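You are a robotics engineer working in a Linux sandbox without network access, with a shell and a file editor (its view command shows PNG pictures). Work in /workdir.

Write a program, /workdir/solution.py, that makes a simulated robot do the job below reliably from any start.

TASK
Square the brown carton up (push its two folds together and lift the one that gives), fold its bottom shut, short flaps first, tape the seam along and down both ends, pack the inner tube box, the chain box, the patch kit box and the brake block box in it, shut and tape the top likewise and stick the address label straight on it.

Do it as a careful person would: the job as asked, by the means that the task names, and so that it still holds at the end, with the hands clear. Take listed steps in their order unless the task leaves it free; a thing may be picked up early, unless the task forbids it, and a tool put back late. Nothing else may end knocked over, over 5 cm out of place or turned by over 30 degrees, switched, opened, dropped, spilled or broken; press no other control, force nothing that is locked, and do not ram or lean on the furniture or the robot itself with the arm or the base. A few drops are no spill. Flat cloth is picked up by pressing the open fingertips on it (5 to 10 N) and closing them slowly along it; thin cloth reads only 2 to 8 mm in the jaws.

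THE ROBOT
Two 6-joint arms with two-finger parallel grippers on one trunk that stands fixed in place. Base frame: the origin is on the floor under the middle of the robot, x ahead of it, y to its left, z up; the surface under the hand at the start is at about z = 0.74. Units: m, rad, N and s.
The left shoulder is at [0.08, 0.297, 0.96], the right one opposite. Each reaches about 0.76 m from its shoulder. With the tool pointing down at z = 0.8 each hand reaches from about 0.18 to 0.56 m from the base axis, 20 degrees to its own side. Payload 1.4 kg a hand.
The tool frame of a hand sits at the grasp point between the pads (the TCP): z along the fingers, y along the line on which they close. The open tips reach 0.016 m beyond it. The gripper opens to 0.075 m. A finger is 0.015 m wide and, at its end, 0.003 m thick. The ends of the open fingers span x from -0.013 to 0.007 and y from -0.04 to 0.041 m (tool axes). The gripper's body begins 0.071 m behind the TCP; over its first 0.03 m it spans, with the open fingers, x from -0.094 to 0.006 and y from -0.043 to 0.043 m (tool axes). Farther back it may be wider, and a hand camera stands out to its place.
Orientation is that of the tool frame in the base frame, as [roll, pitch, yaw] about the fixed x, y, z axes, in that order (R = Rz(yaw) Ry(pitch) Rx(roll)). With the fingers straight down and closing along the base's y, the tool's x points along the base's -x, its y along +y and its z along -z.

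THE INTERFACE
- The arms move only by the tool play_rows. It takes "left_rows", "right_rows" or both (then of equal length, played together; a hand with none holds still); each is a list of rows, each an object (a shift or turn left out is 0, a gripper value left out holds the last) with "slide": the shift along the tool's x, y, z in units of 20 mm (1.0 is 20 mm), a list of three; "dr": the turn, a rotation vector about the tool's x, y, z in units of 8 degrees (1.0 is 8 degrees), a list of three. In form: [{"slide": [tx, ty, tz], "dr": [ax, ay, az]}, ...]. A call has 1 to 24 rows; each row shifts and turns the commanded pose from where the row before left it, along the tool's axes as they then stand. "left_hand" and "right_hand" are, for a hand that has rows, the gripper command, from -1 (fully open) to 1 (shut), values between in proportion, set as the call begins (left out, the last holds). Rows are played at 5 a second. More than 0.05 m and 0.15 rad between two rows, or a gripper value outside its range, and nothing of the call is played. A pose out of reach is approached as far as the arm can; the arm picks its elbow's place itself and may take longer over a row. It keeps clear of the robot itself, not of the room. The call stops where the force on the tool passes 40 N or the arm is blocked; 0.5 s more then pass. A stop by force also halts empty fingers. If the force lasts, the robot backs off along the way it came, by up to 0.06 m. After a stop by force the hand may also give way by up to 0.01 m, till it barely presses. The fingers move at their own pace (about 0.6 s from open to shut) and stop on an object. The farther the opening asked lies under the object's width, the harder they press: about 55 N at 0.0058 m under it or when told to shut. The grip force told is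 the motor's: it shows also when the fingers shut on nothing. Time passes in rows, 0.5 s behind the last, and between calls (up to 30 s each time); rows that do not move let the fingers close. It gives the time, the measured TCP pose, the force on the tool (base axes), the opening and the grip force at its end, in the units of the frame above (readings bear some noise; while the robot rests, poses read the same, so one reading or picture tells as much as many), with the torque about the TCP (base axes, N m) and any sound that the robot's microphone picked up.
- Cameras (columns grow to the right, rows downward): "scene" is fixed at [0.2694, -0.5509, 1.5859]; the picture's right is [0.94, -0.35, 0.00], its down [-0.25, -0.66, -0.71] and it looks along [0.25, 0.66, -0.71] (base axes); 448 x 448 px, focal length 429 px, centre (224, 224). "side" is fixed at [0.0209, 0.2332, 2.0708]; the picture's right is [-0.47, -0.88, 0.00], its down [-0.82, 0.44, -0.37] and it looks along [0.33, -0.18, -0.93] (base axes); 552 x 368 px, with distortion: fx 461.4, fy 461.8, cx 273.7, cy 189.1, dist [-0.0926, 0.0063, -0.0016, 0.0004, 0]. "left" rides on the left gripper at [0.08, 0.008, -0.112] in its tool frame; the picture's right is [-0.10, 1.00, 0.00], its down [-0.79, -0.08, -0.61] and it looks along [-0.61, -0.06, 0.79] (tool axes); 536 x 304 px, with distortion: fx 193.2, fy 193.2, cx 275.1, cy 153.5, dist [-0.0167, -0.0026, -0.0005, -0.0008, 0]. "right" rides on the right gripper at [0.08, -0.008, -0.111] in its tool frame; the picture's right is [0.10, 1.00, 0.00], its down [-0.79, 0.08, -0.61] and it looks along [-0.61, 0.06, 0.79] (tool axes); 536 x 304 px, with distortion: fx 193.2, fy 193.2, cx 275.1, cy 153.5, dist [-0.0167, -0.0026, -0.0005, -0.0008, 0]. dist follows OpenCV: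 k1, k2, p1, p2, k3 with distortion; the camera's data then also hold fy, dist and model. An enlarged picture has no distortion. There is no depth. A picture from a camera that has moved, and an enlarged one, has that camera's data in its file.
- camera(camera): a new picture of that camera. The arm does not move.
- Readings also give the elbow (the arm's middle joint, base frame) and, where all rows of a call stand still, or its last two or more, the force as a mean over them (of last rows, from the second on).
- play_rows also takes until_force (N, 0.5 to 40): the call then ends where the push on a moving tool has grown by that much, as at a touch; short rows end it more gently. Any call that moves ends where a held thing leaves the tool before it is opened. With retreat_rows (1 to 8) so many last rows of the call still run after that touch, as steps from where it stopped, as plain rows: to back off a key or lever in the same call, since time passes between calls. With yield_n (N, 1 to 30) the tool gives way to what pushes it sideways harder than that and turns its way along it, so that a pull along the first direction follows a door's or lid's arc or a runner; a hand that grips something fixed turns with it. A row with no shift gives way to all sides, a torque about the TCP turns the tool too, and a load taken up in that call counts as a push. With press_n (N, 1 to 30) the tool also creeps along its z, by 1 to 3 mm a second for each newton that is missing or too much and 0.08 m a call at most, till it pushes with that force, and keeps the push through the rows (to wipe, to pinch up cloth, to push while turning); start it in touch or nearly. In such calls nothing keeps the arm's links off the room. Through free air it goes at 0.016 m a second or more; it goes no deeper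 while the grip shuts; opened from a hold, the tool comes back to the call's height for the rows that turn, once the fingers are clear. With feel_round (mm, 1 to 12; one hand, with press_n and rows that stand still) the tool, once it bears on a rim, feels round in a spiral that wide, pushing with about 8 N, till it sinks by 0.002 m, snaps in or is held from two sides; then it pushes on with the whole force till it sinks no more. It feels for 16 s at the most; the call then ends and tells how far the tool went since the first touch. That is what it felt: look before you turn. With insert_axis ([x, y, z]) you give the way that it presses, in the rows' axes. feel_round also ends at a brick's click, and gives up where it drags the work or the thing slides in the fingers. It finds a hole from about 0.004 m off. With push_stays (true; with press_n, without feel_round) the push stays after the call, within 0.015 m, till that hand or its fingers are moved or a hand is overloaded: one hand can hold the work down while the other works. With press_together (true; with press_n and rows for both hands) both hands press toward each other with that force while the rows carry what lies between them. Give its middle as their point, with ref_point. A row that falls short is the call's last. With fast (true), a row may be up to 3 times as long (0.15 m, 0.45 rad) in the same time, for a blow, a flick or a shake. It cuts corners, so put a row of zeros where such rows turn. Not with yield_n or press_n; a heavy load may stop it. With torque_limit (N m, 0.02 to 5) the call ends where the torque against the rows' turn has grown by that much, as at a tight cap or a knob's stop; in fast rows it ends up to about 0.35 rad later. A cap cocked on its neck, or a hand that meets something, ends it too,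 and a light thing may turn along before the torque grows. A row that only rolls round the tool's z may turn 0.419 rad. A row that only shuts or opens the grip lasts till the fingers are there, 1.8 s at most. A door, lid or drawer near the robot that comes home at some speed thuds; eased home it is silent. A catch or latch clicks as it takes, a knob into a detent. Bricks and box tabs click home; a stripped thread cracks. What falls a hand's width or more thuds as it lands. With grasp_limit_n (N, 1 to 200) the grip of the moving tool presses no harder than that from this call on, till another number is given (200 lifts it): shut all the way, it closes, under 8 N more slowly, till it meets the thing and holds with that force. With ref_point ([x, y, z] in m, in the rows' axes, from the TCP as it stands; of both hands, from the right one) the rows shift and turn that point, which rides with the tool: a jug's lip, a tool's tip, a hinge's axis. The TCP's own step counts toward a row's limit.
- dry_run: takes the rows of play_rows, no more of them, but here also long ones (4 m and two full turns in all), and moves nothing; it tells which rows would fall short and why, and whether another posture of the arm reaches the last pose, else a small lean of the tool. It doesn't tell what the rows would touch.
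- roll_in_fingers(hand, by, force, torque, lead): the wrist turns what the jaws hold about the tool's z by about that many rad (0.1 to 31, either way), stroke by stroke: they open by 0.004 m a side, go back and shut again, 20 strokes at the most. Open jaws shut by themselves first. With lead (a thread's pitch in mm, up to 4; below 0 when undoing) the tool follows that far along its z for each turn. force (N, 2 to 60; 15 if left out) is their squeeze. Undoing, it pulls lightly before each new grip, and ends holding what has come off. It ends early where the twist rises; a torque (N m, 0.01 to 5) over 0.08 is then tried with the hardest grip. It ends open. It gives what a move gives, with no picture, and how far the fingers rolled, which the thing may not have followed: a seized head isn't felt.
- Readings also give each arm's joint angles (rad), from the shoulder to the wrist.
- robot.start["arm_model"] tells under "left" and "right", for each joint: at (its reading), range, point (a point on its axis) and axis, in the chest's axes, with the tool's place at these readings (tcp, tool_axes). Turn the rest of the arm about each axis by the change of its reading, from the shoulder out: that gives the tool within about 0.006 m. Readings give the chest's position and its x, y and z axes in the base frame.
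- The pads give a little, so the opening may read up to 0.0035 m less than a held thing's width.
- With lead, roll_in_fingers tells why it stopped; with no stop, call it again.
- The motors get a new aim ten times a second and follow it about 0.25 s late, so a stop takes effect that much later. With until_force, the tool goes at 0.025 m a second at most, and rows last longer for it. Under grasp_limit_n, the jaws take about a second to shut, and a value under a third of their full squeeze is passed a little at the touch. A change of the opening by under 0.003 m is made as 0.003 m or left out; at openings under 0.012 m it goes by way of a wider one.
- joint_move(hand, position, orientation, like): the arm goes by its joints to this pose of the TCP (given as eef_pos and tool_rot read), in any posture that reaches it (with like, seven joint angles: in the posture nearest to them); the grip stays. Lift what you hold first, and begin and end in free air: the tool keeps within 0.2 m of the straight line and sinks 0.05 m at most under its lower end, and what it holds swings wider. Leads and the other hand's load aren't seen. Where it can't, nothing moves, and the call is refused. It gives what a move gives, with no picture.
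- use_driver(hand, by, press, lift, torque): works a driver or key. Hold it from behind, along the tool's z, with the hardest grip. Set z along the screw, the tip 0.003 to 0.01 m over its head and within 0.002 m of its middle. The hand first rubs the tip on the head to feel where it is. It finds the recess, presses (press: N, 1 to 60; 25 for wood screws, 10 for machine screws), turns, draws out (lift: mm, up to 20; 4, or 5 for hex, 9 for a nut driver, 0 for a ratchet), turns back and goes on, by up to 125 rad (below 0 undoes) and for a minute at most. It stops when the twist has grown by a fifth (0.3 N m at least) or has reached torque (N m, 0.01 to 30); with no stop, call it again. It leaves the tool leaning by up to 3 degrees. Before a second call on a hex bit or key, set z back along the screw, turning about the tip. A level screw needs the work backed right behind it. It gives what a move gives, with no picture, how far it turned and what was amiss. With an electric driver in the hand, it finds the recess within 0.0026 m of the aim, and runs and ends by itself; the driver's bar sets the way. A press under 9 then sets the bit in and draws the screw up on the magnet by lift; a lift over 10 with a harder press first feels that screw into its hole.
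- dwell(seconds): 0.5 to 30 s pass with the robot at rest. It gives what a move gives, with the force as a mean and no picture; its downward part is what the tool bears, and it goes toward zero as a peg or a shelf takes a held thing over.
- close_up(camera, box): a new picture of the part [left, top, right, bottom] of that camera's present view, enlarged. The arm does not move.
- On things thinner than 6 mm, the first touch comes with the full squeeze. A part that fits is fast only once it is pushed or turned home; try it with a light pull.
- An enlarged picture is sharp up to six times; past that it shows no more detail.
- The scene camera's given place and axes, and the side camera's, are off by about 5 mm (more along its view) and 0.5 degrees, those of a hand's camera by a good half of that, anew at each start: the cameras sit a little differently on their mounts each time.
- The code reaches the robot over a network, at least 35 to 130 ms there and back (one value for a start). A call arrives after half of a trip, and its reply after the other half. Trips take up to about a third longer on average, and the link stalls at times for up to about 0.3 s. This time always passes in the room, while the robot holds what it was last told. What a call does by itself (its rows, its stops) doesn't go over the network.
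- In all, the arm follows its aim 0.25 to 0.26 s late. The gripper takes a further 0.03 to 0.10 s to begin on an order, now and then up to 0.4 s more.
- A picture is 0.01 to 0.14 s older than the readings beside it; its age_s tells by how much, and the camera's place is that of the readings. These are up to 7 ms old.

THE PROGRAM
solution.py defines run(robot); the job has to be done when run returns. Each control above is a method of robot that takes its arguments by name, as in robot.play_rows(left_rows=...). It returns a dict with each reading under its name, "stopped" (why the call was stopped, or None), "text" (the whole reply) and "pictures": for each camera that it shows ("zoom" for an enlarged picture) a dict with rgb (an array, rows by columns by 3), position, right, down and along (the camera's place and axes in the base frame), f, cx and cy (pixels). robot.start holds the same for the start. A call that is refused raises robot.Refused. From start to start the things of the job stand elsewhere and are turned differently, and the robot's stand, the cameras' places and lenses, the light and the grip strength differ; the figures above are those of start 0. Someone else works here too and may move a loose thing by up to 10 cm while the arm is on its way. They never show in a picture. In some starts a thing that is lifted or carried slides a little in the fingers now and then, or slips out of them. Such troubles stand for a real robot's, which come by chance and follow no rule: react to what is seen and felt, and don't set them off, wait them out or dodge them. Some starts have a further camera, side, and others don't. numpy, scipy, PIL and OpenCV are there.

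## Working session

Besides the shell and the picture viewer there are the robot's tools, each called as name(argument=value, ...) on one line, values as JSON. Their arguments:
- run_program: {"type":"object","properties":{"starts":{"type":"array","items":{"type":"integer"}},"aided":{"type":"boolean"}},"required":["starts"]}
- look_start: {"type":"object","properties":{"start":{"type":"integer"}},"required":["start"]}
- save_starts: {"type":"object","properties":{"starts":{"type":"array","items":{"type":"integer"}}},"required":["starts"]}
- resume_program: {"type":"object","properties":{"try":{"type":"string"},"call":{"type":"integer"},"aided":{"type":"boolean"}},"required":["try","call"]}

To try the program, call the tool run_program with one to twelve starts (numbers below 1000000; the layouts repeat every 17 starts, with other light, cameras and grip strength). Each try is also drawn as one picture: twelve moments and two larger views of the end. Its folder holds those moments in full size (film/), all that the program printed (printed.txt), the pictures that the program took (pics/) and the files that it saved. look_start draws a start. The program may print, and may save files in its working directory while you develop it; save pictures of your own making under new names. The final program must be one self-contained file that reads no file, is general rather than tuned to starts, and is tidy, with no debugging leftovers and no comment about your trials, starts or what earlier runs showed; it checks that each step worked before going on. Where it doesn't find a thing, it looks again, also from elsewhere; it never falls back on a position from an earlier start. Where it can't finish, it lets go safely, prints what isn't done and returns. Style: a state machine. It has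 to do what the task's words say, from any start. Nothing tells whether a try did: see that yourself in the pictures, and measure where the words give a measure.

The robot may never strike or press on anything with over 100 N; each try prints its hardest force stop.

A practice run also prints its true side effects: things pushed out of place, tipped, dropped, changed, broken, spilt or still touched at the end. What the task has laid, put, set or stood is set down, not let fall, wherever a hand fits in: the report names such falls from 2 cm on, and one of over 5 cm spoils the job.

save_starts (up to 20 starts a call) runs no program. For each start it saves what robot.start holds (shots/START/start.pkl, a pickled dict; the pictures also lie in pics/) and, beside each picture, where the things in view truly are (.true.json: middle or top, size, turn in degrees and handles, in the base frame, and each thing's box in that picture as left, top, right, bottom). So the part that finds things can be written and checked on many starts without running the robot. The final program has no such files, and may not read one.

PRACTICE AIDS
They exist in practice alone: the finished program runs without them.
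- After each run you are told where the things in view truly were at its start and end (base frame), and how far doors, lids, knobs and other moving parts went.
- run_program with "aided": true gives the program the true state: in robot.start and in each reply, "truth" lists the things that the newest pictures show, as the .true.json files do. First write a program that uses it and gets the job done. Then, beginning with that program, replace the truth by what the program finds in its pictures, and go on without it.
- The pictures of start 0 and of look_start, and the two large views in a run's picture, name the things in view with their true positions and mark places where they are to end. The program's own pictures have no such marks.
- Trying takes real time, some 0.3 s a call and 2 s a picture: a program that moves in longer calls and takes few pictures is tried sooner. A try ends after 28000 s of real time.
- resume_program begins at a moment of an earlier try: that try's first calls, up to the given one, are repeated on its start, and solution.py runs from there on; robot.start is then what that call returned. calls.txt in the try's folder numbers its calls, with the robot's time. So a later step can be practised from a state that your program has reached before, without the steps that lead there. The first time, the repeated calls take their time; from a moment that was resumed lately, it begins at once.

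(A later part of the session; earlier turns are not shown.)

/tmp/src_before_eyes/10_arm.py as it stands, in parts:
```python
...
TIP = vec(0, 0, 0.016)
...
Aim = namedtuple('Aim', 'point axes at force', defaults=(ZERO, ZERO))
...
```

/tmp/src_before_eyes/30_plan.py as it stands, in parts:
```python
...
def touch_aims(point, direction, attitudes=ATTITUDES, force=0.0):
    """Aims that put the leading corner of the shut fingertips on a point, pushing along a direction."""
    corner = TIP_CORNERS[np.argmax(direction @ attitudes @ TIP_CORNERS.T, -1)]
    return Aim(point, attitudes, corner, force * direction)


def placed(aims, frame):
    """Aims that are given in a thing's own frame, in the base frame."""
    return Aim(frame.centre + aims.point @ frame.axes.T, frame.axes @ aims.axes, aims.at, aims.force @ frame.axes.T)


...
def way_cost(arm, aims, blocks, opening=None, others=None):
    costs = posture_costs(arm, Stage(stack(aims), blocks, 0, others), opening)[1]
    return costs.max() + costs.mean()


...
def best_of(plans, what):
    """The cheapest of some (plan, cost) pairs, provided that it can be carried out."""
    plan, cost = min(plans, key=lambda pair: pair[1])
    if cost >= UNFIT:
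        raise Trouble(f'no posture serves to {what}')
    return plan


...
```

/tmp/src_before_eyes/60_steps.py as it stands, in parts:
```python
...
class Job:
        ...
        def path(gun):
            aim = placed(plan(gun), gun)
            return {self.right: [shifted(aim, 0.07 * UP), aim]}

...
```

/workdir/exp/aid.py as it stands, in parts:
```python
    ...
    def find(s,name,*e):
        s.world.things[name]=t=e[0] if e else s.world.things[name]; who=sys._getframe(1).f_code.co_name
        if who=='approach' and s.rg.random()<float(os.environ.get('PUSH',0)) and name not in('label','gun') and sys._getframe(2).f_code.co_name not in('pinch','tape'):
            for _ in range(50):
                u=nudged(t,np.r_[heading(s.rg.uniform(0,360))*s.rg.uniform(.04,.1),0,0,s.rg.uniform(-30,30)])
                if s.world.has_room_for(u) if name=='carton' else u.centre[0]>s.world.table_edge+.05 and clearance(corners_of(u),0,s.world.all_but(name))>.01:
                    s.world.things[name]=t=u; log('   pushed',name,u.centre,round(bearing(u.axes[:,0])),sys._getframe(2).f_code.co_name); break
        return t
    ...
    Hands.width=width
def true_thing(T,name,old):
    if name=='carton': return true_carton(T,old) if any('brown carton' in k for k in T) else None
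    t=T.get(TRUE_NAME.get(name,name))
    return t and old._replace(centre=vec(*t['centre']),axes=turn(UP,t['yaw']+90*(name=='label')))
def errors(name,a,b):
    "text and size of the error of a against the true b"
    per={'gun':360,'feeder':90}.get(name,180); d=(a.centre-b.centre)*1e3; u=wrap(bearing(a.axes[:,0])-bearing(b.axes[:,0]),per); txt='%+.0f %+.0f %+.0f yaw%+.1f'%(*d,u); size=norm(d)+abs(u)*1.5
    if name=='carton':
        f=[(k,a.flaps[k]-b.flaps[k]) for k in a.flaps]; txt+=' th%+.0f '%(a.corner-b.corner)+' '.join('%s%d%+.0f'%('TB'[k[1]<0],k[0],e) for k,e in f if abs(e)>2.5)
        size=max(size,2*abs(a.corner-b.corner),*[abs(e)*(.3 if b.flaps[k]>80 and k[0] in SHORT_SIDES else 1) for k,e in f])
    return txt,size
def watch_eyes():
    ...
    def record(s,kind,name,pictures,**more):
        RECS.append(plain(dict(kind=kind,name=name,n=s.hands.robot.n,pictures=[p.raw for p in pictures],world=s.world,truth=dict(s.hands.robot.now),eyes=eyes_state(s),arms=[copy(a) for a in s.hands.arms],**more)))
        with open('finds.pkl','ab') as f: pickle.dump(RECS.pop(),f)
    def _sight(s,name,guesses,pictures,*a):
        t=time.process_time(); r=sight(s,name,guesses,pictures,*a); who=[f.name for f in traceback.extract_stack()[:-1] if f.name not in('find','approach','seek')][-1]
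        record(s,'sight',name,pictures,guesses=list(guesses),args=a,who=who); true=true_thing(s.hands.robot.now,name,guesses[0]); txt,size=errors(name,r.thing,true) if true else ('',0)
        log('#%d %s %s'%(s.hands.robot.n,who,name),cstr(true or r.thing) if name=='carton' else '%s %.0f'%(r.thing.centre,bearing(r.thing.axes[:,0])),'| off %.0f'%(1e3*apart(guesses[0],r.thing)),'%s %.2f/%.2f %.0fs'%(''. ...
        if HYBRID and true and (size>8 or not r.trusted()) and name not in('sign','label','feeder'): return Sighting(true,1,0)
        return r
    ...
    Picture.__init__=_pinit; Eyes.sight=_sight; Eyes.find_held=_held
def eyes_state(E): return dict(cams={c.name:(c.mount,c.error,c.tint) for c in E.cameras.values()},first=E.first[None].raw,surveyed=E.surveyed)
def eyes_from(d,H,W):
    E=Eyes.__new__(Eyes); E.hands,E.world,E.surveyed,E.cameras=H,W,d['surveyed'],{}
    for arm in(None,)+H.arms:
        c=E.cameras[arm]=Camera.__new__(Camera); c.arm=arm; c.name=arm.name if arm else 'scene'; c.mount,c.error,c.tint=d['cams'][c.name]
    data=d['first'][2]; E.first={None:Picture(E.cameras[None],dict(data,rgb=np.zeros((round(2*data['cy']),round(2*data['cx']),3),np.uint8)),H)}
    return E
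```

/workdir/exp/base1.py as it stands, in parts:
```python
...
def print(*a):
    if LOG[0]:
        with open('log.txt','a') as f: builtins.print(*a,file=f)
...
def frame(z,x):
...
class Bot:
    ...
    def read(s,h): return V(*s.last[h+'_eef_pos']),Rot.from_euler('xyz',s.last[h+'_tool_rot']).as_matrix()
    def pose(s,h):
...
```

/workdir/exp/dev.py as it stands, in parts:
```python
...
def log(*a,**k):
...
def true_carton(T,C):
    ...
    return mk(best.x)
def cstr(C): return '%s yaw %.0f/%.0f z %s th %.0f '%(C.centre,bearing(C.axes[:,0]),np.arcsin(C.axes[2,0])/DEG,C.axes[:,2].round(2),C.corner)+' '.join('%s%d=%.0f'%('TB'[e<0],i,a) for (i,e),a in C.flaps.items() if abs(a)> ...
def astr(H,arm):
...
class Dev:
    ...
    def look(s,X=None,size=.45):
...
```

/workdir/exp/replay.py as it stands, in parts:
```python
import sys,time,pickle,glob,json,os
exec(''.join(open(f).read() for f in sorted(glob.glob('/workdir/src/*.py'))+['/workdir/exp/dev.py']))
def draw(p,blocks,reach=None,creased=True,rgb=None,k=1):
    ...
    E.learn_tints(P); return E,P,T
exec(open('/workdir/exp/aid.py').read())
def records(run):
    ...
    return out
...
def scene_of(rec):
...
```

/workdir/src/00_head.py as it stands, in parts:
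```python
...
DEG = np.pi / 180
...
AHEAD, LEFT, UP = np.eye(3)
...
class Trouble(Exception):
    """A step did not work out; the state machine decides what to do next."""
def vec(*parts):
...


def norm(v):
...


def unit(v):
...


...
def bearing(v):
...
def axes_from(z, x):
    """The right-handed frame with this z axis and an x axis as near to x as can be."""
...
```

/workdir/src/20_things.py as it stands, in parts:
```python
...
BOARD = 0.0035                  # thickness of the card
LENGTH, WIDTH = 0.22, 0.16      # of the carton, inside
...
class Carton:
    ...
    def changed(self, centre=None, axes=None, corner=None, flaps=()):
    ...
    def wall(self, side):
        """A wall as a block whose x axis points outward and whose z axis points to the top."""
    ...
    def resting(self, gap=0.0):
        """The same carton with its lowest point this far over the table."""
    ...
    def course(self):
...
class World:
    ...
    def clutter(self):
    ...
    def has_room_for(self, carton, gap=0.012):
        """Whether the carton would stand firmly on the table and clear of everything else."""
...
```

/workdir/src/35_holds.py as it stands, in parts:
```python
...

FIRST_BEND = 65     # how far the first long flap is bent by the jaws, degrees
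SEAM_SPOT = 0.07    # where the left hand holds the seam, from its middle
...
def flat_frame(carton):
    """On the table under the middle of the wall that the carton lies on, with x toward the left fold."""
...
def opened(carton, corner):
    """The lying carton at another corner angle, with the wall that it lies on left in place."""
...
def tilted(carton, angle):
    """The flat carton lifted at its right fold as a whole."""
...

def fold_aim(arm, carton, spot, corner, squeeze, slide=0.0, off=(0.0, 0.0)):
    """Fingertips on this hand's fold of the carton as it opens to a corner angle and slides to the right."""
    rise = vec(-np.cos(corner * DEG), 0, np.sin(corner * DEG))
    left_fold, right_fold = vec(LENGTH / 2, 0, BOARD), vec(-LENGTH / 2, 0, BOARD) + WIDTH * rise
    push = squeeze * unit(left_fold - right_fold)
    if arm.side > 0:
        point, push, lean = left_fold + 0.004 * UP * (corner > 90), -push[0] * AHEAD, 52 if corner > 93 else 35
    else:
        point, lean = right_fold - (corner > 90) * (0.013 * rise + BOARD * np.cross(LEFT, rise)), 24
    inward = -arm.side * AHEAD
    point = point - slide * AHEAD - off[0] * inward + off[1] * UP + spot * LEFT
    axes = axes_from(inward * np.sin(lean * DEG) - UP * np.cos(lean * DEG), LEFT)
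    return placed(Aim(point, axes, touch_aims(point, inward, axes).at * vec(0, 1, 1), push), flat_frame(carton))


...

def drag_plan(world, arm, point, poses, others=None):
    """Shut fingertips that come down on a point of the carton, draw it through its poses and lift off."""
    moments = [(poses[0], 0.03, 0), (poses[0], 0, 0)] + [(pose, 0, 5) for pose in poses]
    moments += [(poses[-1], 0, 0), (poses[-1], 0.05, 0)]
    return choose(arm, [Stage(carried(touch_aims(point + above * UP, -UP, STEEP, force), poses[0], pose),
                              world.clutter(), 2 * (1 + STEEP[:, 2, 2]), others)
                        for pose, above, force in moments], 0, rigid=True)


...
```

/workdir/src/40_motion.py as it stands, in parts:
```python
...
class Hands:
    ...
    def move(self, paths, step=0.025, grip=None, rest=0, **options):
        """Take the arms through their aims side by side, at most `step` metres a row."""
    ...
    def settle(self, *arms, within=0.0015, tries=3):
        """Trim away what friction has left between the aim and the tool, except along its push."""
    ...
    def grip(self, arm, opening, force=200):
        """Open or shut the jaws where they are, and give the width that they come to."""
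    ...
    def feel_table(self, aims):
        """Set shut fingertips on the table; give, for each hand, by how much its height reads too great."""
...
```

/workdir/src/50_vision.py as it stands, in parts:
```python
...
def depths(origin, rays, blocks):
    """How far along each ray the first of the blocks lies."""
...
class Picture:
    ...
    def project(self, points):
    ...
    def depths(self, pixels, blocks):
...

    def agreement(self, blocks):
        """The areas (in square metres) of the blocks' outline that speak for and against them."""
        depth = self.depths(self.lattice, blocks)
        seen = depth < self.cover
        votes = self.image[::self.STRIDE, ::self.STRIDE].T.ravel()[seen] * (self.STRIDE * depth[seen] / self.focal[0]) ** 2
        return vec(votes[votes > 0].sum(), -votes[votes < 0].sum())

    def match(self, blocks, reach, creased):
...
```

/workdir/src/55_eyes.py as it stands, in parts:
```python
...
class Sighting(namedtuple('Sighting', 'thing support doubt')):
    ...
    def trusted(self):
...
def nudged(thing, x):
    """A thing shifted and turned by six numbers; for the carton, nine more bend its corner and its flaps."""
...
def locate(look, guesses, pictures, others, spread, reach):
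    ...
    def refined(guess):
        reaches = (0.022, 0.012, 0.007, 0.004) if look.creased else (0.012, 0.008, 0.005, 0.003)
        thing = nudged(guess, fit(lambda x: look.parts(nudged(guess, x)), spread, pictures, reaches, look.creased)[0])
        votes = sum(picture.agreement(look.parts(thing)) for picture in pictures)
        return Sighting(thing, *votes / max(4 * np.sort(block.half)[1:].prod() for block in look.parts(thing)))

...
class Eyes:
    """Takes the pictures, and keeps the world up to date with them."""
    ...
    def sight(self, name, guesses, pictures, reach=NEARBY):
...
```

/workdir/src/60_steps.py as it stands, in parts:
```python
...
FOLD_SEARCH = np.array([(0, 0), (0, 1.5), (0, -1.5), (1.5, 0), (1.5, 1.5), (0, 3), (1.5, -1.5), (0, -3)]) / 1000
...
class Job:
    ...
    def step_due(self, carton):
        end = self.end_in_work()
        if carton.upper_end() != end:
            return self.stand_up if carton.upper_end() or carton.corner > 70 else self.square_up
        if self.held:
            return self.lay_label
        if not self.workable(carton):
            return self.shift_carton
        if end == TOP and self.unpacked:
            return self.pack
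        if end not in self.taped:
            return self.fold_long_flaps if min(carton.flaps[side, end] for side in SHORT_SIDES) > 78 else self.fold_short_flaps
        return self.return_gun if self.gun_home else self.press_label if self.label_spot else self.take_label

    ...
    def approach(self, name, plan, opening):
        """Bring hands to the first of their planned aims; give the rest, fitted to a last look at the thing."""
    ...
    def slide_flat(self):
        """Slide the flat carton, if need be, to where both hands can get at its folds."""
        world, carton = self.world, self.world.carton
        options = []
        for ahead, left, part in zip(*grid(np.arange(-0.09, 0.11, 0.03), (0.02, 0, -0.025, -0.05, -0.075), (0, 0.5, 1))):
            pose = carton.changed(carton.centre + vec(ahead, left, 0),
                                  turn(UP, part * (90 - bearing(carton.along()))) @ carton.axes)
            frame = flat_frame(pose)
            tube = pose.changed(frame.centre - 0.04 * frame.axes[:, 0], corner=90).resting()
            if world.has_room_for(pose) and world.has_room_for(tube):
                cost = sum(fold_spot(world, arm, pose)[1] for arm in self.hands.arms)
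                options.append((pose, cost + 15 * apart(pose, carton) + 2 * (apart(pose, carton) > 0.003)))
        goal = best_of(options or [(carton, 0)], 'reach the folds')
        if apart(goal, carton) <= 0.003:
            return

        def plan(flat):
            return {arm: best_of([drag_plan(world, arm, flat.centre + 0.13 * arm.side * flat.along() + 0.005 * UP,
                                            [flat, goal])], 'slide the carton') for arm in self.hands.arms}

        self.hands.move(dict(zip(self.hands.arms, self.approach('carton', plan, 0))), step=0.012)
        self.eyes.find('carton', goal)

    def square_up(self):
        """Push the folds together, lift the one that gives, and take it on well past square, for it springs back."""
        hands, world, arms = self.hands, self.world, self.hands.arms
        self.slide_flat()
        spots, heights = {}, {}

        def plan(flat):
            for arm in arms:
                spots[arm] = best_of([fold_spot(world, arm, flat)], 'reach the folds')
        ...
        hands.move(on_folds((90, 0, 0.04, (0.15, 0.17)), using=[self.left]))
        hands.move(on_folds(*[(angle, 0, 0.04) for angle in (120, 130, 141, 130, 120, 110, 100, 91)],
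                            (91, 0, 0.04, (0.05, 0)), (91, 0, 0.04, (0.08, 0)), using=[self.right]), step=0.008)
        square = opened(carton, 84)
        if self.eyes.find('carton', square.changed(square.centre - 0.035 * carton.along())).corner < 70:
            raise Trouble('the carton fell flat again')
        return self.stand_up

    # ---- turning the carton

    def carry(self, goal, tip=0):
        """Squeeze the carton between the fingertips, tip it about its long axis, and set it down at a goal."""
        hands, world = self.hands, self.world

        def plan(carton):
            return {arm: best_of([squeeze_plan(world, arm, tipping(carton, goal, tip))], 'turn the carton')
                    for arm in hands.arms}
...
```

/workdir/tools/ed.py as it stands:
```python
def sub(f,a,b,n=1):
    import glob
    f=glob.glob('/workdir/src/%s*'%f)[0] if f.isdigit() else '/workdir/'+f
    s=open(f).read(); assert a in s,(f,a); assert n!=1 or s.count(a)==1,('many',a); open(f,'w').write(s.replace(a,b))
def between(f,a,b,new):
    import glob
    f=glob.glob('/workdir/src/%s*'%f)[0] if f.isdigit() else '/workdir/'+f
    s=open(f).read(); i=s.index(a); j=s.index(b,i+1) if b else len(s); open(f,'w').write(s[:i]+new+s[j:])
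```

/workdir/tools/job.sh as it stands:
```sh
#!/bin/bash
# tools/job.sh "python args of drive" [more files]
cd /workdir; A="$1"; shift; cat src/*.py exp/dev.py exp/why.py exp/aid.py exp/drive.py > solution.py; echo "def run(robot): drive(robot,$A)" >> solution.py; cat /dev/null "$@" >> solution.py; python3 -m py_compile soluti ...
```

```bash
cd /workdir/tools; python3 - <<'EOF'
from ed import *
sub('50','''    def agreement(self, blocks):
        """The areas (in square metres) of the blocks' outline that speak for and against them."""
        depth = self.depths(self.lattice, blocks)
        seen = depth < self.cover
        votes = self.image[::self.STRIDE, ::self.STRIDE].T.ravel()[seen] * (self.STRIDE * depth[seen] / self.focal[0]) ** 2
        return vec(votes[votes > 0].sum(), -votes[votes < 0].sum())
''','''    def agreement(self, blocks, point):
        """The areas within the blocks' outline that speak for and against them, as if they lay at this point."""
        votes = self.image[::self.STRIDE, ::self.STRIDE].T.ravel()[self.depths(self.lattice, blocks) < self.cover]
        depth = max(self.project(point)[1], 0.6 * norm(point - self.pose.centre))
        return vec(votes[votes > 0].sum(), -votes[votes < 0].sum()) * (self.STRIDE * depth / self.focal[0]) ** 2
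''')
sub('55','picture.agreement(look.parts(thing))','picture.agreement(look.parts(thing), guesses[0].centre)')
between('35','def fold_aim(','def drag_plan','''def fold_aim(arm, carton, spot, corner, squeeze=0.0, back=0.0, above=0.0):
    """Shut fingertips on this hand's fold of the carton, as it opens to a corner angle."""
    left_fold = vec(LENGTH / 2, 0, BOARD)
    right_fold = vec(-LENGTH / 2 - WIDTH * np.cos(corner * DEG), 0, BOARD + WIDTH * np.sin(corner * DEG))
    push, inward = squeeze * unit(left_fold - right_fold), -arm.side * AHEAD
    point, push, lean = (left_fold, -push[0] * AHEAD, 52 if corner > 93 else 35) if arm.side > 0 else (right_fold, push, 24)
    point = point - back * inward + above * UP + spot * LEFT
    axes = axes_from(inward * np.sin(lean * DEG) - UP * np.cos(lean * DEG), LEFT)
    return placed(Aim(point, axes, touch_aims(point, inward, axes).at * vec(0, 1, 1), push), flat_frame(carton))


def astride_aim(arm, carton, spot, corner, press=0.0, back=0.0, above=0.0):
    """Open jaws astride the upper right fold: one fingertip on the top wall, the other behind the right wall."""
    depth = ASTRIDE * np.sin(24 * DEG) - BOARD
    inside = min(0.003, (depth * np.cos(corner * DEG) - BOARD) / np.sin(corner * DEG))
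    aim = fold_aim(arm, carton, spot, corner, 0, back - inside, above - depth)
    return aim._replace(at=TIP - ASTRIDE / 2 * LEFT, force=-press * UP)


def fold_spot(world, arm, carton):
    """Where along its fold a hand has the most room to square the carton up, and the cost of it."""
    def cost(spot):
        way = [fold_aim(arm, carton, spot, *moment) for moment in ((carton.corner, 0, 0.012), (carton.corner, 20), (90, 3))]
        way.append(fold_aim(arm, carton, spot, 108, 2) if arm.side > 0 else astride_aim(arm, carton, spot, 137, 5))
        return way_cost(arm, way, world.clutter(), 0) + 300 * spot ** 2

    return min(((spot, cost(spot)) for spot in np.linspace(-0.03, 0.03, 5)), key=lambda pair: pair[1])


''')
sub('35',"FIRST_BEND = 65 ","ASTRIDE = 0.04      # the opening of the jaws that take the carton past square\nFIRST_BEND = 65 ")
sub('60','''            frame = flat_frame(pose)
            tube = pose.changed(frame.centre - 0.04 * frame.axes[:, 0], corner=90).resting()
            if world.has_room_for(pose) and world.has_room_for(tube):''','''            if world.has_room_for(pose) and world.has_room_for(opened(pose, 135)):''')
between('60','    def square_up(self):','    # ---- turning the carton','''    def open_up(self):
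        """Push the two folds together and lift the one that gives; it takes the right height to a millimetre or two."""
        hands, world, arms = self.hands, self.world, self.hands.arms
        self.slide_flat()
        spots, heights = {}, dict.fromkeys(arms, 0)

        def plan(flat):
            spots.update({arm: best_of([fold_spot(world, arm, flat)], 'reach the folds') for arm in arms})
            return {arm: [fold_aim(arm, flat, spots[arm], 2, 0, 0.012, 0.03)] for arm in arms}

        def on_folds(*moments):
            return {arm: [fold_aim(arm, carton, spots[arm], *moment, above=heights[arm]) for moment in moments] for arm in arms}

        self.approach('carton', plan, 0)
        carton = world.carton
        felt = hands.feel_table({arm: path[0] for arm, path in on_folds((0, 0, 0.012)).items()})
        for rises in FOLD_SEARCH:
            heights.update({arm: felt[arm] + rise for arm, rise in zip(arms, rises)})
            hands.move(on_folds((2, 0, 0.008), (2, 0, 0.002)), step=0.006)
            hands.settle(*arms, within=0.0007, tries=4)
            hands.move(on_folds((2, 3), (2, 19)), step=0.006)
            hands.move(on_folds((14, 19)), step=0.004)
            if self.eyes.find('carton', opened(carton, 14), tilted(opened(carton, 2), 5)).corner > 7:
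                break
            hands.move(on_folds((2, 19), (2, 0), (2, 0, 0.008)), step=0.008)
            carton = self.eyes.find('carton', carton)
        else:
            raise Trouble('neither fold gives')
        hands.move(on_folds(*[(angle, max(3, 190 / angle)) for angle in np.linspace(14, 90, 9)]), step=0.008)
        hands.move(on_folds(*[(angle, 1) for angle in range(80, 20, -10)], (27, 0, 0.03)), step=0.012)
        if self.eyes.find('carton', opened(carton, 27)).corner < 12:
            raise Trouble('the carton fell flat again')
        return self.square_up

    def square_up(self):
        """Take the opened carton well past square, for it springs back by some fifty degrees."""
        hands, world, left, right = self.hands, self.world, self.left, self.right

        def plan(carton):
            stop, spot = (best_of([fold_spot(world, arm, carton)], 'reach the folds') for arm in hands.arms)
            raising = [(angle, 0, 0, 0.003) for angle in np.linspace(carton.corner, 85, 7)] + [(95, 4), (106, 5)]
            return {left: [fold_aim(left, carton, stop, 108, *moment) for moment in
                           [(0, 0.02, 0.03), (0, 0.002, 0.004)] + [(2, 0, 0.004)] * 7 + [(0, 0, 0.004), (0, 0.09, 0.07), (0, 0.15, 0.17)]],
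                    right: [astride_aim(right, carton, spot, *moment) for moment in
                            [(carton.corner, 0, 0.02, 0.03)] + raising + [(116, 5), (126, 5), (137, 5), (126, 2), (114, 2), (102, 1),
                                                                          (90, 0, 0.003, 0.002), (84, 0, 0.02, 0.03)]]}

        stopping, pushing = self.approach('carton', plan, 0)
        hands.grip(right, ASTRIDE)
        self.intended = [opened(world.carton, 84)]
        hands.move({left: stopping[:10], right: pushing[:10]}, step=0.008)
        hands.move({left: stopping[10:]}, step=0.015)
        hands.move({right: pushing[10:]}, step=0.008)
        if self.eyes.find('carton', *self.intended).corner < 70:
            raise Trouble('the carton does not stay square')
        return self.stand_up

''')
sub('60',"else self.square_up\n","else self.square_up if carton.corner > 12 else self.open_up\n")
# dev: truth in the frame of the calibration
sub('exp/aid.py',"""def true_thing(T,name,old):
    if name=='carton': return""","""def true_thing(T,name,old):
    t=_true_thing(T,name,old); return t and nudged(t,np.r_[COMMON,0,0,0]) if name!='carton' else t and t.changed(t.centre+COMMON)
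COMMON=np.zeros(3)
def _true_thing(T,name,old):
    if name=='carton': return""")
sub('exp/aid.py',"        record(s,'sight'","        if name=='sign' and s.hands.robot.now: COMMON[:2]=(s.world.carton.centre-true_carton(s.hands.robot.now,s.world.carton).centre)[:2]; log('common',COMMON*1e3,'edge %.3f wall %.3f'%(s.world.table_edge,s.world.walls[1].centre[1]-.1),*[(a.offset/DEG).round(1) for a in s.hands.arms])\n        record(s,'sight'")
sub('exp/aid.py',"        log('#%d %s %s'%(s.hands.robot.n,who,name)","        if who!='take_in' or name!='sign' and(size>8 or not r.trusted()): log('#%d %s %s'%(s.hands.robot.n,who,name)")
sub('exp/aid.py',"(size>8 or not r.trusted()) and name not in","(size>20 or not r.trusted()) and name not in")
sub('exp/aid.py',"first=E.first[None].raw,","first=E.first[None].raw,common=COMMON.copy(),")
sub('exp/aid.py',"    E=Eyes.__new__(Eyes); E.hands","    COMMON[:]=d.get('common',vec(-.006,.003,0)); E=Eyes.__new__(Eyes); E.hands")
sub('exp/dev.py',"""'%s yaw %.0f/%.0f z %s th %.0f '%(C.centre,bearing(C.axes[:,0]),np.arcsin(C.axes[2,0])/DEG,C.axes[:,2].round(2),C.corner)""","""'%.3f %.3f %.3f u%.0f z%.2f th%.0f '%(*C.centre,C.course(),C.axes[2,2],C.corner)""")
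EOF
cd ..; cat > exp/ev.py <<'EOF'
"re-run recorded sightings: ev.py run [name] [from-to]"
exec(open('/workdir/exp/replay.py').read())
lo,hi=map(int,(sys.argv[3] if len(sys.argv)>3 else '0-9999').split('-'))
for rec in records(sys.argv[1]):
    if rec['kind']!='sight' or rec['who']=='take_in' or len(sys.argv)>2 and sys.argv[2] not in rec['name'] or not lo<=rec['n']<=hi: continue
    r,E,P=scene_of(rec); s=E.sight(r['name'],r['guesses'],P,*r['args']); t=true_thing(r['truth'],r['name'],r['guesses'][0]); txt,size=errors(r['name'],s.thing,t) if t else ('',0)
    if size>float(os.environ.get('MIN',-1)) or not s.trusted(): print(r['n'],r['who'],r['name'],'%.2f/%.2f'%s[1:],txt,'<<<' if size>8 else '')
EOF
OMP_NUM_THREADS=1 python3 exp/ev.py 091 carton 100-120;  tools/job.sh "None,troubles=0,until='tape'"; LAY=3 OMP_NUM_THREADS=1 python3 tools/mock.py 3 2>&1 | cut -c1-150 | tail -9
```

```text
109 square_up carton 6.90/0.11 -1 -2 +3 yaw-0.5 th+3  
119 square_up carton 8.20/0.98 -1 +52 +18 yaw-1.0 th+42 T1+4 T2-3 B2-3 <<<
=== #0 survey t=0 cpu=0 
=== #2 lay_gun_ready t=0 cpu=0 0.450 -0.170 0.746 u90 z0.00 th2 
=== #22 open_up t=0 cpu=1 0.450 -0.170 0.746 u90 z0.00 th2 
=== #47 square_up t=0 cpu=5 0.390 -0.211 0.780 u90 z0.00 th27 
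=== #58 stand_up t=0 cpu=5 0.390 -0.148 0.823 u90 z0.00 th84 
=== #69 fold_short_flaps t=0 cpu=9 0.400 -0.100 0.870 u86 z-1.00 th84 
=== #84 fold_long_flaps t=0 cpu=12 0.400 -0.100 0.870 u86 z-1.00 th84 B0=95 B2=95
=== end #119
mock ok: 119 calls 828 rows ~249 s, cpu 12.1
```

```bash
cd /workdir; wc -l src/*; cat src/00* src/10* src/20*
```

```text
    79 src/00_head.py
   169 src/10_arm.py
   189 src/20_things.py
   173 src/30_plan.py
   369 src/35_holds.py
   160 src/40_motion.py
   205 src/50_vision.py
   275 src/55_eyes.py
   576 src/60_steps.py
  2195 total
"""Squares up, folds, tapes, packs and labels a carton with two soft-jointed arms.

The file has five layers: arm geometry, models of the things on the table, posture
planning and motion, vision, and the state machine that does the job.
"""
from collections import Counter, namedtuple
from contextlib import suppress
from copy import copy
from functools import lru_cache

import cv2
import numpy as np
from scipy.optimize import least_squares
from scipy.spatial.transform import Rotation

DEG = np.pi / 180
TABLE = 0.74
AHEAD, LEFT, UP = np.eye(3)
ZERO = np.zeros(3)
DOWN = np.diag([-1.0, 1.0, -1.0])


class Trouble(Exception):
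    """A step did not work out; the state machine decides what to do next."""


def vec(*parts):
    return np.array(parts, float)


def norm(v):
    return np.linalg.norm(v, axis=-1)


def unit(v):
    return v / norm(v)[..., None]


def dot(a, b):
    return np.sum(a * b, axis=-1)


def rotation(vector):
    vector = np.asarray(vector, float)
    return Rotation.from_rotvec(vector.reshape(-1, 3)).as_matrix().reshape(vector.shape + (3,))


def rotation_vector(matrix):
    return Rotation.from_matrix(matrix).as_rotvec()


def turn(axis, degrees):
    return rotation(np.asarray(degrees, float)[..., None] * DEG * axis)


def heading(degrees):
    return turn(UP, degrees) @ AHEAD


def bearing(v):
    return np.arctan2(v[1], v[0]) / DEG


def wrap(degrees, period=360):
    return (degrees + period / 2) % period - period / 2


def axes_from(z, x):
    """The right-handed frame with this z axis and an x axis as near to x as can be."""
    z = unit(z)
    x = unit(x - z * dot(z, x)[..., None])
    return np.stack(np.broadcast_arrays(x, np.cross(z, x), z), -1)


def grid(*ranges):
    """Every combination of the ranges, as one flat array for each."""
    return [part.ravel() for part in np.meshgrid(*ranges, indexing='ij')]


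# ---------------------------------------------------------------- arm geometry

LOWER = vec(-2.58, -1.536, 0.035, -1.536, -1.536, -2.059)
UPPER = vec(2.58, 2.059, 3.054, 1.536, 1.536, 2.059)
UPPER_ARM, FOREARM, ELBOW_SET, WRIST_LINK = 0.264, 0.2523, 0.2402, 0.0741
WRIST_TO_TCP = vec(0.044, 0, 0.1662)
STIFFNESS = vec(250, 200, 200, 10, 11, 10)           # of the servos, N m / rad
FRICTION = vec(1.2, 2.0, 2.0, 0.3, 0.2, 0.2)         # N m
SAG = vec(0, 0.0004, 0.0014, 0.006, 0.006, 0)        # give that the motors cannot read, rad / N m
LEAD = vec(0.1, 0.25, 0.2, 0.9, 0.7, 0.7) * DEG      # command ahead of a moving joint, for friction
LEVERS = vec(0.4, 0.4, 0.4, 0.2, 0.2, 0.1)           # about how far each joint moves the hand, m / rad
OPEN = 0.075
TIP = vec(0, 0, 0.016)
TIP_CORNERS = np.array([[x, y, 0.016] for x in (0.006, -0.010) for y in (-0.003, 0.003)])

# Spheres (x, y, z, radius) that fill the hand, in tool axes; a finger's y counts from its pad.
FINGER_SPHERES = np.array([
    [0.002, 0.004, -0.004, 0.005], [-0.022, 0.003, -0.004, 0.005],
    [-0.002, 0.009, -0.024, 0.010], [-0.025, 0.008, -0.024, 0.009], [-0.043, 0.004, -0.024, 0.006],
    [-0.006, 0.013, -0.044, 0.014], [-0.035, 0.013, -0.044, 0.014], [-0.063, 0.005, -0.044, 0.007],
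    [-0.010, 0.018, -0.060, 0.018], [-0.040, 0.018, -0.060, 0.018], [-0.080, 0.008, -0.062, 0.012]])
HAND_SPHERES = np.array(
    [[x, y, -0.086, 0.019] for x in (-0.078, -0.044, -0.01) for y in (-0.026, 0.026)]
    + [[x, 0, -0.116, 0.009] for x in np.linspace(-0.002, 0.064, 7)]
    + [[-0.044, 0, -0.12, 0.033], [-0.044, 0, -0.16, 0.033], [0.086, 0, -0.12, 0.019]])
LINK_RADII = vec(0.032, 0.036, 0.05, 0.038, 0.044, 0.044, 0.044, 0.044, 0.046, 0.035, 0.035)

Chain = namedtuple('Chain', 'position axes joint_axes joint_points')
Aim = namedtuple('Aim', 'point axes at force', defaults=(ZERO, ZERO))
Aim.__doc__ = 'The tool point `at` is to lie at `point`, and push there with `force`.'


class Arm:
    """One arm: its kinematics, how its readings are off, and what it was last told."""

    def __init__(self, name):
        self.name = name
        self.side = 1 if name == 'left' else -1
        self.base = vec(0.06, 0.3 * self.side, 0.96)
        self.offset = np.zeros(6)       # true joint angles less their readings
        self.shift = np.zeros(3)        # true place of the arm less its nominal one
        self.opening = OPEN
        self.cargo = np.zeros((0, 4))   # spheres of what the hand carries, in tool axes
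        self.weight = (0.0, ZERO)       # its weight and centre
        self.read = self.sent = self.wanted = self.aim = None
        self.lead = np.zeros(6)
        self.trim = np.zeros(6)

    def chain(self, q):
        """Forward kinematics of the nominal arm, for any stack of joint vectors."""
        q = np.moveaxis(q, -1, 0)[..., None]
        out = np.cos(q[0]) * AHEAD + np.sin(q[0]) * LEFT
        across = np.cross(UP, out)

        def ray(angle):
            return out * np.sin(angle) + UP * np.cos(angle)

        shoulder = self.base + 0.02 * out
        elbow = shoulder + UPPER_ARM * ray(q[1])
        cuff = elbow + FOREARM * ray(q[1] + q[2] - ELBOW_SET)
        link = ray(q[1] + q[2] + q[3])
        wrist = cuff + WRIST_LINK * link
        under = np.cross(across, link)
        z = link * np.cos(q[4]) + across * np.sin(q[4])
        x = under * np.cos(q[5]) + np.cross(z, under) * np.sin(q[5])
        axes = np.stack([x, np.cross(z, x), z], -1)
        return Chain(wrist + axes @ WRIST_TO_TCP, axes,
                     np.stack([UP + 0 * out, across, across, across, -under, z], -2),
                     np.stack([self.base + 0 * out, shoulder, elbow, cuff, wrist, wrist], -2))

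    def joints(self, position, axes):
        """Inverse kinematics of the nominal arm; out of reach, the elbow comes out straight."""
        reach = position - axes @ WRIST_TO_TCP - self.base
        out = unit(reach * vec(1, 1, 0))
        across = np.cross(UP, out)
        x, z = axes[..., 0], axes[..., 2]
        pitch = (np.arctan2(dot(z, out), z[..., 2]) + 0.5) % (2 * np.pi) - 0.5
        link = out * np.sin(pitch)[..., None] + UP * np.cos(pitch)[..., None]
        under = np.cross(across, link)
        cuff = reach - WRIST_LINK * link
        far, high = dot(cuff, out) - 0.02, cuff[..., 2]
        bend = np.arccos(np.clip(
            (far ** 2 + high ** 2 - UPPER_ARM ** 2 - FOREARM ** 2) / (2 * UPPER_ARM * FOREARM), -1, 1))
        shoulder = np.arctan2(far, high) - np.arctan2(FOREARM * np.sin(bend), UPPER_ARM + FOREARM * np.cos(bend))
        return np.stack([np.arctan2(out[..., 1], out[..., 0]), shoulder, bend + ELBOW_SET,
                         pitch - shoulder - bend - ELBOW_SET, np.arcsin(np.clip(dot(z, across), -1, 1)),
                         np.arctan2(dot(np.cross(under, x), z), dot(under, x))], -1)

    def weight_torque(self, q):
        """The torque of the arm's own weight on each joint."""
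        chain = self.chain(q)
        _, shoulder, elbow, cuff, wrist, _ = np.moveaxis(chain.joint_points, -2, 0)
        z = chain.axes[..., 2]
        centres = np.stack([shoulder, (shoulder + elbow) / 2, (elbow + cuff) / 2,
                            wrist + 0.05 * chain.joint_axes[..., 4, :], wrist + 0.03 * z, wrist + 0.09 * z], -2)
        beyond = np.triu(np.ones((6, 6))) * vec(0, 1.47, 0.98, 0.47, 0.35, 0.6) * 9.81
        moment = beyond @ centres - beyond.sum(1)[:, None] * chain.joint_points
        return dot(chain.joint_axes, np.cross(UP, moment))

    def true_joints(self, reading):
        return reading + self.offset + SAG * self.weight_torque(reading)

    def reading_for(self, q):
        return q - self.offset - SAG * self.weight_torque(q)

    def solve(self, aim):
        return self.joints(aim.point - dot(aim.axes, aim.at[..., None, :]) - self.shift, aim.axes)

    def aim_of(self, q, at=ZERO):
        chain = self.chain(q)
        return Aim(chain.position + self.shift + chain.axes @ at, chain.axes, at)

    def raised(self):
        """The aim at which the hand is up and out of the way."""
        return self.aim_of(vec(0, -25, 80, 80, 0, 0) * DEG)

    def measured(self, at=ZERO):
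        """Where a tool point truly is now."""
        return self.aim_of(self.true_joints(self.read), at)

    def levers(self, q, at):
        """Rows: how a tool point moves with each joint; also the torque of a push there."""
        chain = self.chain(q)
        point = chain.position + dot(chain.axes, at[..., None, :])
        return np.cross(chain.joint_axes, point[..., None, :] - chain.joint_points)

    def load_torque(self, q):
        return self.levers(q, self.weight[1]) @ (self.weight[0] * UP)

    def command_for(self, aim):
        """The joint command under which the servos hold this aim, its push and the load."""
        q = self.solve(aim)
        torque = dot(self.levers(q, aim.at), aim.force[..., None, :]) + self.load_torque(q)
        return self.reading_for(q) + torque * (1 / STIFFNESS + SAG)

    def push(self, at=TIP):
        """The force with which a tool point pushes, from how far the joints trail their command."""
        q = self.true_joints(self.read)
        torque = STIFFNESS * (self.sent - self.read) - self.load_torque(q)
        return np.linalg.lstsq(self.levers(q, at) / FRICTION[:, None], torque / FRICTION, rcond=None)[0]

    def load(self, hold, spheres, weight, balance=ZERO):
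        """Note a thing in the hand; the hold, its spheres and its point of balance are in the thing's frame."""
        self.cargo = np.c_[(spheres[:, :3] - hold.point) @ hold.axes + hold.at, spheres[:, 3]]
        self.weight = (weight, (balance - hold.point) @ hold.axes + hold.at)

    def unload(self):
        self.cargo, self.weight = np.zeros((0, 4)), (0.0, ZERO)

    def spheres(self, q, opening=None):
        """Centres and radii of spheres that fill the arm, the hand and its cargo."""
        gap = vec(0, (self.opening if opening is None else opening) / 2, 0, 0)
        hand = np.vstack([FINGER_SPHERES + gap, (FINGER_SPHERES + gap) * vec(1, -1, 1, 1), HAND_SPHERES, self.cargo])
        chain = self.chain(q)
        _, shoulder, elbow, cuff, wrist, _ = np.moveaxis(chain.joint_points, -2, 0)
        motor = chain.joint_axes[..., 4, :]
        knuckle = elbow + 0.09 * np.cross(unit(cuff - elbow), chain.joint_axes[..., 1, :])
        links = [wrist + 0.03 * motor, wrist + 0.067 * motor, (wrist + cuff) / 2 + 0.037 * motor]
        links += [cuff + (knuckle - cuff) * part for part in (0, 0.2, 0.4, 0.6, 0.8)]
        links += [elbow + (shoulder - elbow) * part for part in (0, 0.3, 0.6)]
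        centres = chain.position[..., None, :] + hand[:, :3] @ np.swapaxes(chain.axes, -1, -2)
        return np.concatenate([centres, np.stack(links, -2)], -2) + self.shift, np.r_[hand[:, 3], LINK_RADII]


def joint_slack(command):
    """How far a joint command stays from the nearest stop or from a straight elbow."""
    return np.minimum(np.minimum(command - LOWER, UPPER - command).min(-1), command[..., 2] - ELBOW_SET - 0.2)


# ---------------------------------------------------------------- the things on the table

Block = namedtuple('Block', 'centre axes half margin', defaults=(0.0,))

BOARD = 0.0035                  # thickness of the card
LENGTH, WIDTH = 0.22, 0.16      # of the carton, inside
FLAP = 0.0795
SHORT_SIDES, LONG_SIDES = (0, 2), (1, 3)
TOP, BOTTOM = 1, -1


class Carton:
    """Four walls hinged into a tube, with a flap at both ends of each.

    Its x axis runs along the long walls and its z axis from bottom to top. The sides are
    numbered round z from the short wall at +x. The corner angle is 0 when flat, 90 when square.
    """

    def __init__(self, centre, axes, corner, flaps=None):
        self.centre, self.axes, self.corner = centre, axes, corner
        self.flaps = dict(flaps or {(side, end): 0.0 for side in range(4) for end in (TOP, BOTTOM)})

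    def changed(self, centre=None, axes=None, corner=None, flaps=()):
        return Carton(self.centre if centre is None else centre, self.axes if axes is None else axes,
                      self.corner if corner is None else corner, {**self.flaps, **dict(flaps)})

    def wall(self, side):
        """A wall as a block whose x axis points outward and whose z axis points to the top."""
        slant = heading(180 - self.corner)
        if side in SHORT_SIDES:
            middle, out, half = LENGTH / 2 * AHEAD, np.cross(slant, UP), vec(BOARD / 2, WIDTH / 2, 0.047)
        else:
            middle, out, half = WIDTH / 2 * slant, LEFT, vec(BOARD / 2, LENGTH / 2, 0.0507)
        sign = 1 if side < 2 else -1
        return Block(self.centre + sign * self.axes @ (middle + BOARD / 2 * out),
                     self.axes @ axes_from(UP, sign * out), half)

    def hinge(self, side, end):
        wall = self.wall(side)
        return wall.centre + end * wall.half[2] * wall.axes[:, 2]

    def flap(self, side, end, angle=None):
        """A flap as a block whose x axis points out of its outer face and whose z axis to its free edge."""
        wall = self.wall(side)
        axes = axes_from(end * wall.axes[:, 2], wall.axes[:, 0])
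        axes = axes @ turn(LEFT, -(self.flaps[side, end] if angle is None else angle))
        return Block(self.hinge(side, end) + FLAP / 2 * axes[:, 2], axes,
                     vec(BOARD / 2, wall.half[1] - 0.002, FLAP / 2))

    def blocks(self):
        return [self.wall(side) for side in range(4)] + [self.flap(*key) for key in self.flaps]

    def corners(self):
        return np.vstack([corners_of(block) for block in self.blocks()])

    def resting(self, gap=0.0):
        """The same carton with its lowest point this far over the table."""
        return self.changed(self.centre + (TABLE + gap - self.corners()[:, 2].min()) * UP)

    def at(self, place, course):
        """The same carton slid to a place on the table and turned so that it runs along this bearing."""
        return self.changed(vec(*place[:2], self.centre[2]), turn(UP, course - self.course()) @ self.axes)

    def toward(self, goal, part):
        return self.at(self.centre + (goal.centre - self.centre) * part,
                       self.course() + wrap(goal.course() - self.course()) * part)

    def bent(self, sides, angle):
        """The same carton with these of its upper flaps at another angle."""
        return self.changed(flaps={(side, self.upper_end()): angle for side in sides})

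    def course(self):
        return bearing(self.along()) % 360

    def left_side(self):
        """The short side that is nearer to the left arm."""
        return 0 if self.axes[:, 0] @ heading(110) > 0 else 2

    def along(self):
        """The direction of the long walls, toward the left arm."""
        return unit(self.axes[:, 0] * vec(1, 1, 0)) * (1 - self.left_side())

    def upper_end(self):
        """TOP or BOTTOM, or 0 while the carton lies on a wall."""
        return int(round(self.axes[2, 2]))

    def lid(self):
        """The outer face of the upper end once that is shut, with x along the seam."""
        return Block(self.centre + (0.0507 + BOARD / 2) * UP, axes_from(UP, self.along()),
                     vec(LENGTH / 2 + BOARD, WIDTH / 2 + BOARD, 0))

    def floor(self):
        """The inside of the shut bottom of the upright carton, with x along the seam."""
        return Block(vec(*self.centre[:2], TABLE + 2 * BOARD), self.lid().axes, vec(LENGTH / 2, WIDTH / 2, 0))


def corners_of(block):
    return block.centre + (np.stack(grid(*[(-1, 1)] * 3), -1) * block.half) @ block.axes.T


def moved(thing, old, new):
    """A block that has gone along with something as that went from its old pose to its new one."""
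    change = new.axes @ old.axes.T
    return thing._replace(centre=new.centre + change @ (thing.centre - old.centre), axes=change @ thing.axes)


def apart(a, b):
    """About how far the edges of a thing lie apart in two of its poses."""
    return norm(a.centre - b.centre) + 0.1 * norm(rotation_vector(a.axes.T @ b.axes))


# The tape gun's frame: x from the handle toward the roller, z along the roller.
GUN_HALF = vec(0.1535, 0.0625, 0.029)
GUN_WEIGHT = 2.2
ROLL, ROLL_RADIUS = vec(0.037, 0.01, 0), 0.053
ROLLER, ROLLER_RADIUS = vec(0.1415, -0.0495, 0), 0.012
HANDLE, HANDLE_HALF = vec(-0.088, -0.017, 0), vec(0.064, 0.011, 0.014)
GUN_SPHERES = np.array([[*(ROLL + 0.028 * heading(angle)), 0.027] for angle in range(0, 360, 60)]
                       + [[-0.135, -0.017, 0, 0.02], [-0.1, -0.017, 0, 0.02], [0.11, -0.03, 0, 0.024]])

# The boxes, as they are to lie in the frame of the carton's floor: two stacks of two.
SLOTS = {'inner tube box': Block(vec(-0.048, 0, 0.021), np.eye(3), vec(0.055, 0.026, 0.021)),
         'chain box': Block(vec(0.059, 0, 0.015), np.eye(3), vec(0.044, 0.027, 0.015)),
         'patch kit box': Block(vec(-0.06, 0, 0.054), np.eye(3), vec(0.034, 0.02, 0.012)),
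         'brake block box': Block(vec(0.059, 0, 0.045), np.eye(3), vec(0.03, 0.021, 0.015))}
BOX_WEIGHTS = dict(zip(SLOTS, (1.3, 2.5, 0.3, 0.5)))

# The label's frame: x along its long side, from the end that stands out of the feeder.
LABEL_HALF, LABEL_HEIGHT = vec(0.057, 0.038, 0.0002), TABLE + 0.075
FEEDER_HALF, SIGN_HALF = vec(0.059, 0.06, 0.036), vec(0.002, 0.21, 0.16)

LEVEL = np.eye(3)
ORIGIN = Block(ZERO, LEVEL, ZERO)
TABLE_SIZE = vec(0.65, 1.2)
TABLE_TOP = Block(vec(0.7, 0, TABLE - 0.1), LEVEL, vec(0.7, 1, 0.1), 0.003)
TRUNK = [Block(vec(0.02, 0, 0.825), LEVEL, vec(0.137, 0.45, 0.027), 0.015),
         Block(vec(0.02, 0, 0.875), LEVEL, vec(0.1, 0.37, 0.03), 0.015),
         Block(vec(-0.05, 0, 1.2), LEVEL, vec(0.027, 0.027, 0.5), 0.02)]
# Where things may stand before anything has been looked at: on the table, at its back and at its ends.
UNSEEN = TRUNK + [TABLE_TOP._replace(margin=0.1), Block(vec(0.8, 0, TABLE), LEVEL, vec(0.22, 1, 0.23)),
                  Block(vec(0.7, 0.49, 1), LEVEL, vec(0.5, 0.1, 1)), Block(vec(0.7, -0.65, 1), LEVEL, vec(0.5, 0.1, 1))]


def gun_blocks(gun):
    parts = [Block(ROLL, turn(UP, angle), vec(0.05, 0.029, 0.029), 0.003) for angle in (0, 60, 120)]
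    parts += [Block(vec(0.11, -0.028, 0), turn(UP, -30), vec(0.052, 0.018, 0.029), 0.003),
              Block(HANDLE, LEVEL, HANDLE_HALF, 0.002)]
    return [moved(part, ORIGIN, gun) for part in parts]


def blocks_of(name, thing):
    if name == 'carton':
        return thing.blocks()
    return gun_blocks(thing) if name == 'gun' else [thing._replace(margin=0.01 if name == 'sign' else 0.004)]


class World:
    """Where the things on the table were last seen, by name; what is held, packed or stuck on is left out."""

    def __init__(self):
        self.things = {}
        self.walls = []
        self.table_edge = None

    @property
    def carton(self):
        return self.things['carton']

    def all_but(self, *names):
        """The obstacles on and round the table, without these things."""
        return TRUNK + self.walls + [block for name, thing in self.things.items() if name not in names
                                     for block in blocks_of(name, thing)]

    def clutter(self):
        return self.all_but('carton')

    def around(self):
        return [TABLE_TOP] + self.clutter()

    def everything(self):
        return [TABLE_TOP] + self.all_but()

    def has_room_for(self, carton, gap=0.012):
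        """Whether the carton would stand firmly on the table and clear of everything else."""
        lattice = np.stack(grid((0,), np.linspace(-1, 1, 9), np.linspace(-1, 1, 4)), -1)
        points = np.vstack([block.centre + (lattice * block.half) @ block.axes.T for block in carton.blocks()])
        return points[:, 0].min() > self.table_edge - 0.02 and clearance(points, 0, self.clutter()) > gap
```

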